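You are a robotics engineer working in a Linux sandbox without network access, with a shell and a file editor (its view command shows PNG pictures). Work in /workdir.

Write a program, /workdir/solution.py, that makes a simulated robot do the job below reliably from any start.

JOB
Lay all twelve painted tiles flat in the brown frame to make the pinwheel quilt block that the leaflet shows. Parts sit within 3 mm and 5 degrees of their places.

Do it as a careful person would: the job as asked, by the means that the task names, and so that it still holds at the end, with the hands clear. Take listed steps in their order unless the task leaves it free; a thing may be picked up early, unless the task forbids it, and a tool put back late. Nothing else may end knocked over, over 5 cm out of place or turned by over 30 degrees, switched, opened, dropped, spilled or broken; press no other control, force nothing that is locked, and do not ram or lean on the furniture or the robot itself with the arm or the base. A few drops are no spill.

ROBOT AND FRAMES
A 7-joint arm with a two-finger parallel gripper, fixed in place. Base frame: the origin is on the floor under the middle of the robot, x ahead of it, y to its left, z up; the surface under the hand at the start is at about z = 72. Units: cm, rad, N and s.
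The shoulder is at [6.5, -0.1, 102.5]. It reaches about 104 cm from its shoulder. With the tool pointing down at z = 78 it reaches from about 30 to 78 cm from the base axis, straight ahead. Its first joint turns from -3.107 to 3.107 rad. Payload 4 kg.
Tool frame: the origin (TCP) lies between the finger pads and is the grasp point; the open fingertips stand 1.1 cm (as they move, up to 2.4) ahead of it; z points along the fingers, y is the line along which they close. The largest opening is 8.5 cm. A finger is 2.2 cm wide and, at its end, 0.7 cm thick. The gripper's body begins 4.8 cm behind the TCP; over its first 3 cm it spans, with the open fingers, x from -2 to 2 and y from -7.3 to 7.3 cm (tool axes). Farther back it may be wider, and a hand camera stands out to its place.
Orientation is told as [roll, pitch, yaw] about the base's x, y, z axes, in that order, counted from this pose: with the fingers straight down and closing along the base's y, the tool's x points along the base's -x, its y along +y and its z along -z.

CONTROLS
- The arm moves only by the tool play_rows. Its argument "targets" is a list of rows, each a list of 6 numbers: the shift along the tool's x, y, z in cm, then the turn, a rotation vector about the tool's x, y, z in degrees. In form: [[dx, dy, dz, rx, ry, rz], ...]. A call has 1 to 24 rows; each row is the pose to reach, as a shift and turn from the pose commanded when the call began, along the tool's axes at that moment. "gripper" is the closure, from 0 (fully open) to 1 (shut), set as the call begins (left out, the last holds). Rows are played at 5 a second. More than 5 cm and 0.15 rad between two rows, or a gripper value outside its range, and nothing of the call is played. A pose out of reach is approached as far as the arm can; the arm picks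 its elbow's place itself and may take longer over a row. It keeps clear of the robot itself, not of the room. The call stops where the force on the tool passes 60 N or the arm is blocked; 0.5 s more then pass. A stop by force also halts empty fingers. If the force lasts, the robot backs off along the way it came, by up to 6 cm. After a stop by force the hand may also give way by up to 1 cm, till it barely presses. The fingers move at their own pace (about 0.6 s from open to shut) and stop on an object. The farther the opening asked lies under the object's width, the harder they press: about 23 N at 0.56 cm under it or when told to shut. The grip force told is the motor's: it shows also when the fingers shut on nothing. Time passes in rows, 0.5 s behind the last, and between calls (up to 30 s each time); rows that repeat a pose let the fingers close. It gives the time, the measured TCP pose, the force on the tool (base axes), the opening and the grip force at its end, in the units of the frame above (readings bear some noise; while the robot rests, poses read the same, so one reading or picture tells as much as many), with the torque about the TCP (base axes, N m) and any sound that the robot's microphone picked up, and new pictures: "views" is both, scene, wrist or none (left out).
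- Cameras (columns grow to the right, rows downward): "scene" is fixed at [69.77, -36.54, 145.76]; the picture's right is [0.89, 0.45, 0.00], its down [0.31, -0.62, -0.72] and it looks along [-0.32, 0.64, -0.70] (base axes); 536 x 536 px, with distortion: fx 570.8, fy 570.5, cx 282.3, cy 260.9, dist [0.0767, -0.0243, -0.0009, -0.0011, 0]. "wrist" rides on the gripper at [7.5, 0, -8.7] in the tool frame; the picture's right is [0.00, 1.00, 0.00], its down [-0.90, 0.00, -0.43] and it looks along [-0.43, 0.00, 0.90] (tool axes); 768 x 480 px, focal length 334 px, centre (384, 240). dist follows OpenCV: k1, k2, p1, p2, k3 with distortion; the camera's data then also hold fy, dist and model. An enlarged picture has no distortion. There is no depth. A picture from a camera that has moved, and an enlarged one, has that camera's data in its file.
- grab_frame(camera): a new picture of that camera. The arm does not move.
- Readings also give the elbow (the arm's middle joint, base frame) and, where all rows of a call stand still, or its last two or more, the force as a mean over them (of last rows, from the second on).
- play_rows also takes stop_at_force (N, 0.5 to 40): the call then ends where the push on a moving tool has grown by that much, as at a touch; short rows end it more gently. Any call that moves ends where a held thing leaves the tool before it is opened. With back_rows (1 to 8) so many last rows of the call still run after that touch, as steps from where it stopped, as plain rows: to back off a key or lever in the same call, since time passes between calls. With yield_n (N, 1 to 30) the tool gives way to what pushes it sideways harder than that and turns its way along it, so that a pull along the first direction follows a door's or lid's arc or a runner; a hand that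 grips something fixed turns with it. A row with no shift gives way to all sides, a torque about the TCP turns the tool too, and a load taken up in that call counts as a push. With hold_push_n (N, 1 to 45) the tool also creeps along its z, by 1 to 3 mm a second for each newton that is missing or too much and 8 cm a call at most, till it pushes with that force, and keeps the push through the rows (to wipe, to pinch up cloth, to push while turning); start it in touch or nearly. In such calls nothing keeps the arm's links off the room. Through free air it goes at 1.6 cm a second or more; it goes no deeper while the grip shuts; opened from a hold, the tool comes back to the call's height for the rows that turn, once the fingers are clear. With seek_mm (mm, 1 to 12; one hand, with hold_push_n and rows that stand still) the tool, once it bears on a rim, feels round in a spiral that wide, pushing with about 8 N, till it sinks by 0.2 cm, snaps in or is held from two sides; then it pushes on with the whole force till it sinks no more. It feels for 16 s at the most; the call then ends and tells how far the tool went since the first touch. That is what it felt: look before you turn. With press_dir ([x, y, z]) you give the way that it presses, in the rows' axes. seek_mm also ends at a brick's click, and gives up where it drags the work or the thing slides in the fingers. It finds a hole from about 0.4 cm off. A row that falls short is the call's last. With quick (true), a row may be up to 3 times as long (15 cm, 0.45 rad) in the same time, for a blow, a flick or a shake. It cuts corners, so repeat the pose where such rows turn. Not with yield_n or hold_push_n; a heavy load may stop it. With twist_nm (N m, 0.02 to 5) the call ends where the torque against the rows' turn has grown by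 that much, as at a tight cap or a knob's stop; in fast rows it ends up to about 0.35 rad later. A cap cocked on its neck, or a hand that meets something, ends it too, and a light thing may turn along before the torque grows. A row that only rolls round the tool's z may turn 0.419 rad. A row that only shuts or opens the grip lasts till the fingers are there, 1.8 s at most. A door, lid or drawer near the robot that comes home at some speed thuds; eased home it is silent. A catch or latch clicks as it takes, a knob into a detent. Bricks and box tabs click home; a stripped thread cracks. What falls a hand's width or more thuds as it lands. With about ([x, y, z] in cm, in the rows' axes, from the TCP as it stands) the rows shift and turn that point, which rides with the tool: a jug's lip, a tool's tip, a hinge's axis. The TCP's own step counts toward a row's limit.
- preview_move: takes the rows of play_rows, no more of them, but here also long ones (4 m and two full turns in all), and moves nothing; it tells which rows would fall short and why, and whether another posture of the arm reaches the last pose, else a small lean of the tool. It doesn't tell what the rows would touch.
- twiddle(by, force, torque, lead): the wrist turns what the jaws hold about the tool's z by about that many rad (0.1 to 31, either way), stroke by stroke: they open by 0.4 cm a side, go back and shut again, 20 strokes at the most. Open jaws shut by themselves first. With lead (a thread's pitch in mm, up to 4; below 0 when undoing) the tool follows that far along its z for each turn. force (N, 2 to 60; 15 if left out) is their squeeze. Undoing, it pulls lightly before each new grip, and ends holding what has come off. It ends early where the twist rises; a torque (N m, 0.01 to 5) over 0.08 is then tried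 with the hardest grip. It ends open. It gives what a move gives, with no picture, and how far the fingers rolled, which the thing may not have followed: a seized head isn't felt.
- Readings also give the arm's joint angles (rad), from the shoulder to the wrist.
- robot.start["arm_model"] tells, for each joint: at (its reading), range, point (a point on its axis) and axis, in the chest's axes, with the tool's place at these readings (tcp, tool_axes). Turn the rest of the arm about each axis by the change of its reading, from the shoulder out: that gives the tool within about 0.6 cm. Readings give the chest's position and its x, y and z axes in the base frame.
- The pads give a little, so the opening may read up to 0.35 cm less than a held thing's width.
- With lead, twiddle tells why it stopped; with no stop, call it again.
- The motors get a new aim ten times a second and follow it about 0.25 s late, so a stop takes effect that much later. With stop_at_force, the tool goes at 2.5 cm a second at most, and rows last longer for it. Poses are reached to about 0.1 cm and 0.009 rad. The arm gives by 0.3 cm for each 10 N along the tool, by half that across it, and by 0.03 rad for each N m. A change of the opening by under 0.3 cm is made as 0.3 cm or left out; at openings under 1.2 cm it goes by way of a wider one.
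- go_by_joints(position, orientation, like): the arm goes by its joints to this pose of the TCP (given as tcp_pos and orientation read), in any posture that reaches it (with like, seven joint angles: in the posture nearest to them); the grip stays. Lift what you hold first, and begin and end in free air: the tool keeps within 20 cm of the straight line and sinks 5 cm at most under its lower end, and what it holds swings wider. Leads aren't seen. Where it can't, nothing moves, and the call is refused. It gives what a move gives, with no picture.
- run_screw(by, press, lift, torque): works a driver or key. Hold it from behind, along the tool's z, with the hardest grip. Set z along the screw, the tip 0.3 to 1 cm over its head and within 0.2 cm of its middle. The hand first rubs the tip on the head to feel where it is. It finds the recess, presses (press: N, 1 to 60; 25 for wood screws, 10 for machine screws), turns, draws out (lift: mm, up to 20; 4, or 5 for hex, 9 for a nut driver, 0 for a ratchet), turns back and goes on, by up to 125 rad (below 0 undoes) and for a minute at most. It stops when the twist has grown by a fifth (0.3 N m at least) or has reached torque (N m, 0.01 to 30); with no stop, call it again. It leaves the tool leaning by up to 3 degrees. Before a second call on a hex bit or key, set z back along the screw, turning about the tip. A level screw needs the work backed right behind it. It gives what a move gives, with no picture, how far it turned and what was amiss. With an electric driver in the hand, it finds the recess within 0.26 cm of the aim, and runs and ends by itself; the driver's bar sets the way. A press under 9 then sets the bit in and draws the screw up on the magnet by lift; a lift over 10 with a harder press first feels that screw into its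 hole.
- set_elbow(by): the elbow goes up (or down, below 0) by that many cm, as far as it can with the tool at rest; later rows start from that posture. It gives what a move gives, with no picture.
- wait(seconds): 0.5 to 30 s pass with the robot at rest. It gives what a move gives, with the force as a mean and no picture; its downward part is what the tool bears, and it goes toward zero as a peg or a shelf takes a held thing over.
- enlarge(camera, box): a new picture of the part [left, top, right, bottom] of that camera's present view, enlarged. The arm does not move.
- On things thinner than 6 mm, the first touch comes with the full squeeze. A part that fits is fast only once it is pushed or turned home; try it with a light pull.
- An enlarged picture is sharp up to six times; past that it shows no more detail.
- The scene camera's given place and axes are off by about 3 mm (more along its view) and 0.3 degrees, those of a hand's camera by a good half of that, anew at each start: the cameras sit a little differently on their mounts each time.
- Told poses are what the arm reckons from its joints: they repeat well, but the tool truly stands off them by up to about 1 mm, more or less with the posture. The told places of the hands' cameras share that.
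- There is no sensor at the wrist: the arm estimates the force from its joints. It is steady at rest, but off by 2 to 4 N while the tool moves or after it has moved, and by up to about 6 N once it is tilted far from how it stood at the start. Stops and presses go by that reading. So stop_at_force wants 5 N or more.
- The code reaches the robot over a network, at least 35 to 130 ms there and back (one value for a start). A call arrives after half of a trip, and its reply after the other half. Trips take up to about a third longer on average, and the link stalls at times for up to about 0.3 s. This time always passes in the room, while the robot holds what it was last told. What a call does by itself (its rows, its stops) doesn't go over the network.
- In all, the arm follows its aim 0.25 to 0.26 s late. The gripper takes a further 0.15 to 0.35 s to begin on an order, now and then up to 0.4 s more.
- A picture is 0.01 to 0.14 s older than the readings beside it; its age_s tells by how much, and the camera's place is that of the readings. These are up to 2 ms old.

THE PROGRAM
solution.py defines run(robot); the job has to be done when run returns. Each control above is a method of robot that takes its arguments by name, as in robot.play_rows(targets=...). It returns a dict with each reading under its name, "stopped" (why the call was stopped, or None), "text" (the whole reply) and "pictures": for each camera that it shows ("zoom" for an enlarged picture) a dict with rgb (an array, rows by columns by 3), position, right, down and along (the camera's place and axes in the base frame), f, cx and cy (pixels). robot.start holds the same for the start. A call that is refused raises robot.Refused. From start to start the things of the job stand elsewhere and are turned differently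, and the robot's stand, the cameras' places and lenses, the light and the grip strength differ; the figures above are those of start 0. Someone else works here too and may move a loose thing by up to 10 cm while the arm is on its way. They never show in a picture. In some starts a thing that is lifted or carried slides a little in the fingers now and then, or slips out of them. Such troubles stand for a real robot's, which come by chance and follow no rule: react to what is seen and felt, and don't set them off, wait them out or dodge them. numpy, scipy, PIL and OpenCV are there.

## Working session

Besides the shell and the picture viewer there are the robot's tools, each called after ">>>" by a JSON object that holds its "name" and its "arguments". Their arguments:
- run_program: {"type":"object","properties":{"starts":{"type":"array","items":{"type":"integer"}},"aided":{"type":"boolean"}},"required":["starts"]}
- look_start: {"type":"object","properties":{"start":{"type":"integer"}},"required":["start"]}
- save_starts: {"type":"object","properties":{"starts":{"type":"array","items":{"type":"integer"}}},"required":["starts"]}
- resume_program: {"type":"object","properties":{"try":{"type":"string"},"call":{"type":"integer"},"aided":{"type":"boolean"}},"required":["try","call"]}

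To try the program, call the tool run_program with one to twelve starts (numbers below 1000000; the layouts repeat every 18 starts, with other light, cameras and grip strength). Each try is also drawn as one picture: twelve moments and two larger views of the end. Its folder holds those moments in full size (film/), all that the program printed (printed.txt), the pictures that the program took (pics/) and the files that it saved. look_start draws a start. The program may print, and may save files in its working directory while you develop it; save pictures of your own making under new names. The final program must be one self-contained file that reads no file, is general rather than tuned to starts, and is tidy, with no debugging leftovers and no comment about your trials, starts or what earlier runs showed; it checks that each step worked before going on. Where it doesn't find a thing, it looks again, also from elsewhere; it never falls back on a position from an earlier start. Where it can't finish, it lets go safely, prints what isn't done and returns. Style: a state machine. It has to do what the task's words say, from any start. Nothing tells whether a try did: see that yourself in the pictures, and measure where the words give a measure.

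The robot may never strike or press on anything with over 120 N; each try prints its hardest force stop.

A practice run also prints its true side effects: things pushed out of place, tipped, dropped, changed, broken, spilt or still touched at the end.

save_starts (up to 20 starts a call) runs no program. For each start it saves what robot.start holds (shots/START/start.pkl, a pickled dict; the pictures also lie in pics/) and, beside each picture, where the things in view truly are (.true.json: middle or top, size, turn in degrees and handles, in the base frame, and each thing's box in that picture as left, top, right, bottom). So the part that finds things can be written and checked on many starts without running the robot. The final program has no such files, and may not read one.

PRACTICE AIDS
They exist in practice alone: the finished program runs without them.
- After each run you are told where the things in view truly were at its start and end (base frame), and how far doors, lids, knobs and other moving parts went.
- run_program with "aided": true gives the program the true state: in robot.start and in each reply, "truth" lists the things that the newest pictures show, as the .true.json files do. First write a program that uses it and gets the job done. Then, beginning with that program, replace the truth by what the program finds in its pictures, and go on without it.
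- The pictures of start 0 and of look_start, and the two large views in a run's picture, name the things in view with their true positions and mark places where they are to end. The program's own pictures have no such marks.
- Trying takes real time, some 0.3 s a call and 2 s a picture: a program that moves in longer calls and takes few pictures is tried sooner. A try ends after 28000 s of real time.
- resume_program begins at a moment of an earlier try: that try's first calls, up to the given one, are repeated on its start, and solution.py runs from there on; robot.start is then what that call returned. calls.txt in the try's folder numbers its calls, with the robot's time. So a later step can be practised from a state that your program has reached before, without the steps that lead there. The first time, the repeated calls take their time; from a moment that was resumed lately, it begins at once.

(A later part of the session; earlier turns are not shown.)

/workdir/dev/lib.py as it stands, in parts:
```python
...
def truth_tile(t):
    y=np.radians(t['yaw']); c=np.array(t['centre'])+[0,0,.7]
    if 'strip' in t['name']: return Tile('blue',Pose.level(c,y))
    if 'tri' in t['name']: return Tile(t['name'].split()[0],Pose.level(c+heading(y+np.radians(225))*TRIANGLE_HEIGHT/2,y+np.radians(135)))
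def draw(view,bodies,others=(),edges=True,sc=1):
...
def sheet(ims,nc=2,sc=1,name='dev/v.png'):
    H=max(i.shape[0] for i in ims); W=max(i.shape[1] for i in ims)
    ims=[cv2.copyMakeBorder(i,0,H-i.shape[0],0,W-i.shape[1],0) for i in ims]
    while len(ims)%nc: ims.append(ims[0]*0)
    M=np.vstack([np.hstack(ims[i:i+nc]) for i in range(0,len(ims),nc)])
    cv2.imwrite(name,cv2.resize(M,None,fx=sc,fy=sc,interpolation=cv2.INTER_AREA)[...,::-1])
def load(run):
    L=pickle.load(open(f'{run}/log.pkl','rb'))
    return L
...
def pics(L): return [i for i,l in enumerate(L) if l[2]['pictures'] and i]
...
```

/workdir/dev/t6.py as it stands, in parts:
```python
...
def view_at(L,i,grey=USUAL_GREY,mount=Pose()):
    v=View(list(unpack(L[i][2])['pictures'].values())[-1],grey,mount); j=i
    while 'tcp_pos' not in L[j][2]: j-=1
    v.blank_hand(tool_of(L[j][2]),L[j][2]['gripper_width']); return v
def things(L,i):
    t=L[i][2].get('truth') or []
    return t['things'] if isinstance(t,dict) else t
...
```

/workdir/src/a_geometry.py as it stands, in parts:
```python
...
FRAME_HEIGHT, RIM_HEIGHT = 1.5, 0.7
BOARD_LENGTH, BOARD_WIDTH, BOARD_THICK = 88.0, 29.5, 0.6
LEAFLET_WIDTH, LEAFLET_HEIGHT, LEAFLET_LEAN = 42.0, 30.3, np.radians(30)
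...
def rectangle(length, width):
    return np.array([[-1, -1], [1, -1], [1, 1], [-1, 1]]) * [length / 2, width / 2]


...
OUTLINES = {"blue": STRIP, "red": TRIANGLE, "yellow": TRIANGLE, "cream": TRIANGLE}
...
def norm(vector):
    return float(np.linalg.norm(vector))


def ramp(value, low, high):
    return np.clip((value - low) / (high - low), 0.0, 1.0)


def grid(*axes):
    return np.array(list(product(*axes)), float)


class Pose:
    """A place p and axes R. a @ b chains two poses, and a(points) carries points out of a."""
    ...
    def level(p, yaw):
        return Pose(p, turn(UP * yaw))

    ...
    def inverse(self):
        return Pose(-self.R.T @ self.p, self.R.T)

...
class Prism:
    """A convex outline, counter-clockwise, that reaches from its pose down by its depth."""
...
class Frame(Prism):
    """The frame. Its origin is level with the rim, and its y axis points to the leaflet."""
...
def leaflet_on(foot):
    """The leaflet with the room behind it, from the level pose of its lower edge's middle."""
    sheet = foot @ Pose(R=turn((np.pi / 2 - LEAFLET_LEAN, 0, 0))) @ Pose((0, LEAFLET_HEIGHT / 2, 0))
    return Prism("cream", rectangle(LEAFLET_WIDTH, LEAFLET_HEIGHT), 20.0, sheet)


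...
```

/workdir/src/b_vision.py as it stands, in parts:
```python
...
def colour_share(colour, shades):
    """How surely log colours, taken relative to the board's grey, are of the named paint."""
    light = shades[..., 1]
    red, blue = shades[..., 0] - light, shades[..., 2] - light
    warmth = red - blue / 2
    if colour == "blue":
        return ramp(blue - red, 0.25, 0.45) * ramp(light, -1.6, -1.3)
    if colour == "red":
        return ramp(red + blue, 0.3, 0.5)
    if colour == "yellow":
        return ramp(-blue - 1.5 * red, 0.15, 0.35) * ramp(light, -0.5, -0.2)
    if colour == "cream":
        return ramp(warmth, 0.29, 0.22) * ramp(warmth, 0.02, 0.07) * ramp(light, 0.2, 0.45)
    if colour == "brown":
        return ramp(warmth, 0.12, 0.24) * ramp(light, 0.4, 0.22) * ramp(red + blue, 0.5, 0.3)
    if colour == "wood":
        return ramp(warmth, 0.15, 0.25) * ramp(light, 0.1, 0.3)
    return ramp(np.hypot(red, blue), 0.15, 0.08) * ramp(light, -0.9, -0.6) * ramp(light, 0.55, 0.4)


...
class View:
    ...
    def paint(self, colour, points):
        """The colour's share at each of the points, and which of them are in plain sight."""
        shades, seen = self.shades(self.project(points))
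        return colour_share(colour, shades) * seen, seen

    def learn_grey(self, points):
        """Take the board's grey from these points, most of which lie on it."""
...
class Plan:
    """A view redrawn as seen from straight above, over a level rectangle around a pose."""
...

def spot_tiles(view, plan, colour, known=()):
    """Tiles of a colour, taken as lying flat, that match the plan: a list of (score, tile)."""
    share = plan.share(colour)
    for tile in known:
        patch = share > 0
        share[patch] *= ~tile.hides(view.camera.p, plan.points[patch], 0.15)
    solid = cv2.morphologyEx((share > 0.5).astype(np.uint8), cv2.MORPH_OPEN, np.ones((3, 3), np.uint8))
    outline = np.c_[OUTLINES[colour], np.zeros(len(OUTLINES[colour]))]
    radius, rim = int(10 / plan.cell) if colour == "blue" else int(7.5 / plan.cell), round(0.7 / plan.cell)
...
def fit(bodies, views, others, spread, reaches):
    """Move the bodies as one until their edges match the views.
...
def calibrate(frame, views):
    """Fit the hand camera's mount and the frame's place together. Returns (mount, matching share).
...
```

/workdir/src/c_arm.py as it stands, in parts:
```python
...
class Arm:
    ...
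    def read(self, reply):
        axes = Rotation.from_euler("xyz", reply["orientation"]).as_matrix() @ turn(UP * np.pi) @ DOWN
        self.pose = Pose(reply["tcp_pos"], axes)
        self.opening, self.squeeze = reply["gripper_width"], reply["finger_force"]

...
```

```bash
cd /workdir && python3 - <<'E'
s=open('/workdir/src/b_vision.py').read()
s=s.replace('''    if colour == "wood":''','''    if colour == "paper":
        return ramp(warmth, 0.26, 0.17) * ramp(warmth, 0.07, 0.13) * ramp(light, 0.0, 0.2)
    if colour == "wood":''')
s=s.replace('''def spot_tiles(''','''def spot_leaflet(views, frame_pose):
    """The leaflet behind the frame that best has paper inside its lower rim and none outside."""
    def lower_rim(inset):
        sides = grid(np.array([-1, 1]) * (LEAFLET_WIDTH / 2 - inset), np.arange(1, 14.0), [0])
        return np.vstack([grid(np.arange(-20, 20.1, 1.5), [inset], [0]), sides]) - [0, LEAFLET_HEIGHT / 2, 0]

    def contrast(leaflets):
        rims = np.array([leaflet.pose(np.vstack([lower_rim(0.5), lower_rim(-0.7)])) for leaflet in leaflets])
        total = 0
        for view in views:
            (inside, outside), seen = (np.split(values, 2, axis=1) for values in view.paint("paper", rims))
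            total = total + ((inside - outside) * seen[0] * seen[1]).sum(1)
        return total

    best = np.array([0.0, 17.0, 0.0])
    for stride, counts in ((np.array([1.0, 0.7, 0.035]), (12, 7, 6)), (np.array([0.3, 0.2, 0.01]), (4, 4, 4))):
        places = best + grid(*(range(-count, count + 1) for count in counts)) * stride
        leaflets = [leaflet_on(frame_pose @ Pose.level((x, y, -FRAME_HEIGHT - BOARD_THICK), yaw))
                    for x, y, yaw in places]
        scores = contrast(leaflets)
        best = places[scores.argmax()]
    return float(scores.max()), leaflets[scores.argmax()]


def spot_tiles(''')
open('/workdir/src/b_vision.py','w').write(s)
E
cat > dev/t7.py <<'E'
__name__='x'; exec(open('dev/t6.py').read())
ims=[]
for run in sys.argv[1:]:
    L=load(run); P=pics(L); T={t['name']:t for i in P for t in things(L,i)}
    f=T['block frame']; F=Pose.level((*f['centre'][:2],74.1),np.radians(f['yaw'])); lf=T['quilt block leaflet']
    vs=[view_at(L,i) for i in P[1:6]]
    for v in vs: v.learn_grey(F(grid(np.arange(-40,40.),np.arange(-15,12.),[-1.5])))
    fr=Frame(F); m,q=calibrate(fr,vs)
    vs=[view_at(L,i,vs[0].grey,m) for i in P[6:11]]
    for v in vs: v.learn_grey(F(grid(np.arange(-40,40.),np.arange(-15,12.),[-1.5])))
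    t0=time.time(); sc,lp=spot_leaflet(vs,F); foot=lp.pose((0,-LEAFLET_HEIGHT/2,0))
    print(run,sc,(Pose.level((*lf['centre'][:2],72),np.radians(lf['yaw'])).inverse())(foot),np.degrees(lp.pose.yaw)-lf['yaw'],time.time()-t0)
    board=Prism('grey',rectangle(BOARD_LENGTH,BOARD_WIDTH),BOARD_THICK,F@Pose((.7,-1,-1.5))); print(fit([board],vs,[],[3,3,.01,.001,.001,.05],[1.5,1,.5,.3,.2]),F.inverse()(board.pose.p))
    ims+=[draw(v,[lp,board],edges=False) for v in vs[1:4]]
    tt=[truth_tile(t) for t in {(t['name'],tuple(t['centre'])):t for i in P for t in things(L,i)}.values() if truth_tile(t)]
    for v,x in zip(vs,(-42,-24,0,24,42)):
        t0=time.time(); plan=Plan(v,F@Pose((x,-2,-.1)),22,30,.25); out=''
        for c in OUTLINES:
            for sc,t in spot_tiles(v,plan,c,[lp]):
                q=fit([t],[v],[],[1,1,.4,.2,.2,.3],[.5,.4,.25,.15,.1,.08]); u=min([u for u in tt if u.colour==c],key=lambda u:norm(u.pose.p-t.pose.p))
                out+=f" {c[0]} {sc:.2f} q{q[0]:.2f}/{q[1]} e{norm((u.pose.p-t.pose.p)[:2]):.1f} t{np.degrees(t.pose.tilt):.0f}|"
        print(x,out,round(time.time()-t0,1))
sheet(ims,3,.66)
E
python3 dev/t7.py runs/007_start0 runs/007_start13 runs/007_start8
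```

```text
runs/007_start0 88.14514152208963 [ 0.425 -9.621  0.   ] 0.01605684887364589 0.7069077491760254
(0.9260780287474333, 451) [-0.172 -2.036 -1.503]
-42  b 0.92 q0.98/41 e0.1 t1| b 0.93 q1.00/40 e0.1 t1| y 0.90 q0.97/29 e0.1 t4| c 0.92 q1.00/27 e0.3 t3| 1.2
-24  b 0.92 q1.00/42 e0.1 t3| r 0.88 q1.00/30 e0.0 t3| y 0.89 q1.00/24 e0.1 t2| c 0.94 q0.79/19 e0.1 t5| c 0.91 q1.00/24 e0.2 t10| c 0.52 q0.55/18 e25.0 t1| 1.6
0  r 0.91 q0.93/26 e0.1 t5| c 0.93 q0.93/25 e0.1 t4| 0.5
24  b 0.92 q1.00/42 e0.1 t4| r 0.89 q1.00/28 e0.1 t2| y 0.89 q1.00/24 e0.1 t6| c 0.92 q0.81/22 e0.3 t6| c 0.93 q0.95/20 e0.1 t7| c 0.55 q0.27/4 e24.4 t5| 1.3
42  b 0.88 q1.00/40 e0.1 t1| b 0.87 q1.00/57 e0.1 t3| y 0.82 q0.96/26 e0.1 t4| 1.3
runs/007_start13 112.24064653341973 [-0.12  -9.206  0.   ] -0.8808458245277677 0.6988580226898193
(0.9227941176470589, 502) [-0.1   -1.899 -1.5  ]
-42  b 0.88 q1.00/40 e0.1 t2| b 0.82 q0.93/39 e0.3 t6| y 0.88 q1.00/30 e0.2 t1| c 0.95 q0.89/24 e0.2 t1| c 0.67 q0.22/5 e27.5 t3| 1.2
-24  b 0.53 q0.25/6 e0.7 t2| r 0.88 q1.00/31 e0.2 t2| y 0.89 q1.00/24 e0.1 t0| c 0.92 q1.00/24 e0.2 t7| c 0.56 q0.42/14 e27.4 t3| c 0.54 q0.61/17 e29.3 t14| c 0.60 q0.42/11 e29.3 t5| 1.4
0  c 0.91 q0.53/17 e0.3 t4| c 0.96 q0.97/31 e0.2 t1| c 0.92 q1.00/28 e0.2 t2| 0.8
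24  b 0.90 q1.00/42 e0.1 t7| r 0.83 q0.90/27 e0.1 t11| y 0.86 q1.00/24 e0.1 t1| c 0.91 q1.00/24 e0.2 t8| c 0.93 q1.00/24 e0.1 t1| 1.1
42  b 0.86 q1.00/57 e0.1 t2| b 0.87 q1.00/60 e0.1 t1| r 0.68 q0.89/17 e0.1 t4| y 0.82 q1.00/27 e0.2 t2| c 0.82 q1.00/26 e0.1 t1| 0.8
runs/007_start8 71.52532678180272 [ 0.201 -9.324  0.   ] -0.4430990537428201 0.6789975166320801
(0.9085487077534792, 457) [ 0.036 -2.073 -1.5  ]
-42  b 0.86 q1.00/57 e0.2 t2| b 0.86 q1.00/42 e0.2 t5| r 0.82 q0.56/10 e0.3 t3| y 0.87 q1.00/24 e0.0 t1| c 0.93 q1.00/30 e0.2 t1| c 0.62 q0.27/3 e41.2 t2| 1.2
-24  b 0.88 q1.00/42 e0.1 t6| r 0.84 q0.94/30 e0.1 t11| y 0.82 q1.00/14 e0.0 t1| c 0.91 q1.00/34 e0.1 t1| 0.9
0  c 0.87 q0.79/19 e0.5 t5| c 0.91 q0.92/24 e0.1 t2| c 0.89 q1.00/27 e0.1 t2| c 0.57 q0.24/7 e30.8 t3| 0.8
24  b 0.90 q1.00/42 e0.0 t7| y 0.87 q1.00/26 e0.0 t1| c 0.93 q1.00/30 e0.2 t0| c 0.88 q1.00/30 e0.1 t1| 0.8
42  b 0.89 q1.00/42 e0.1 t6| b 0.89 q1.00/57 e0.1 t1| r 0.88 q1.00/24 e0.1 t2| y 0.84 q0.94/31 e0.2 t2| 1.0
```

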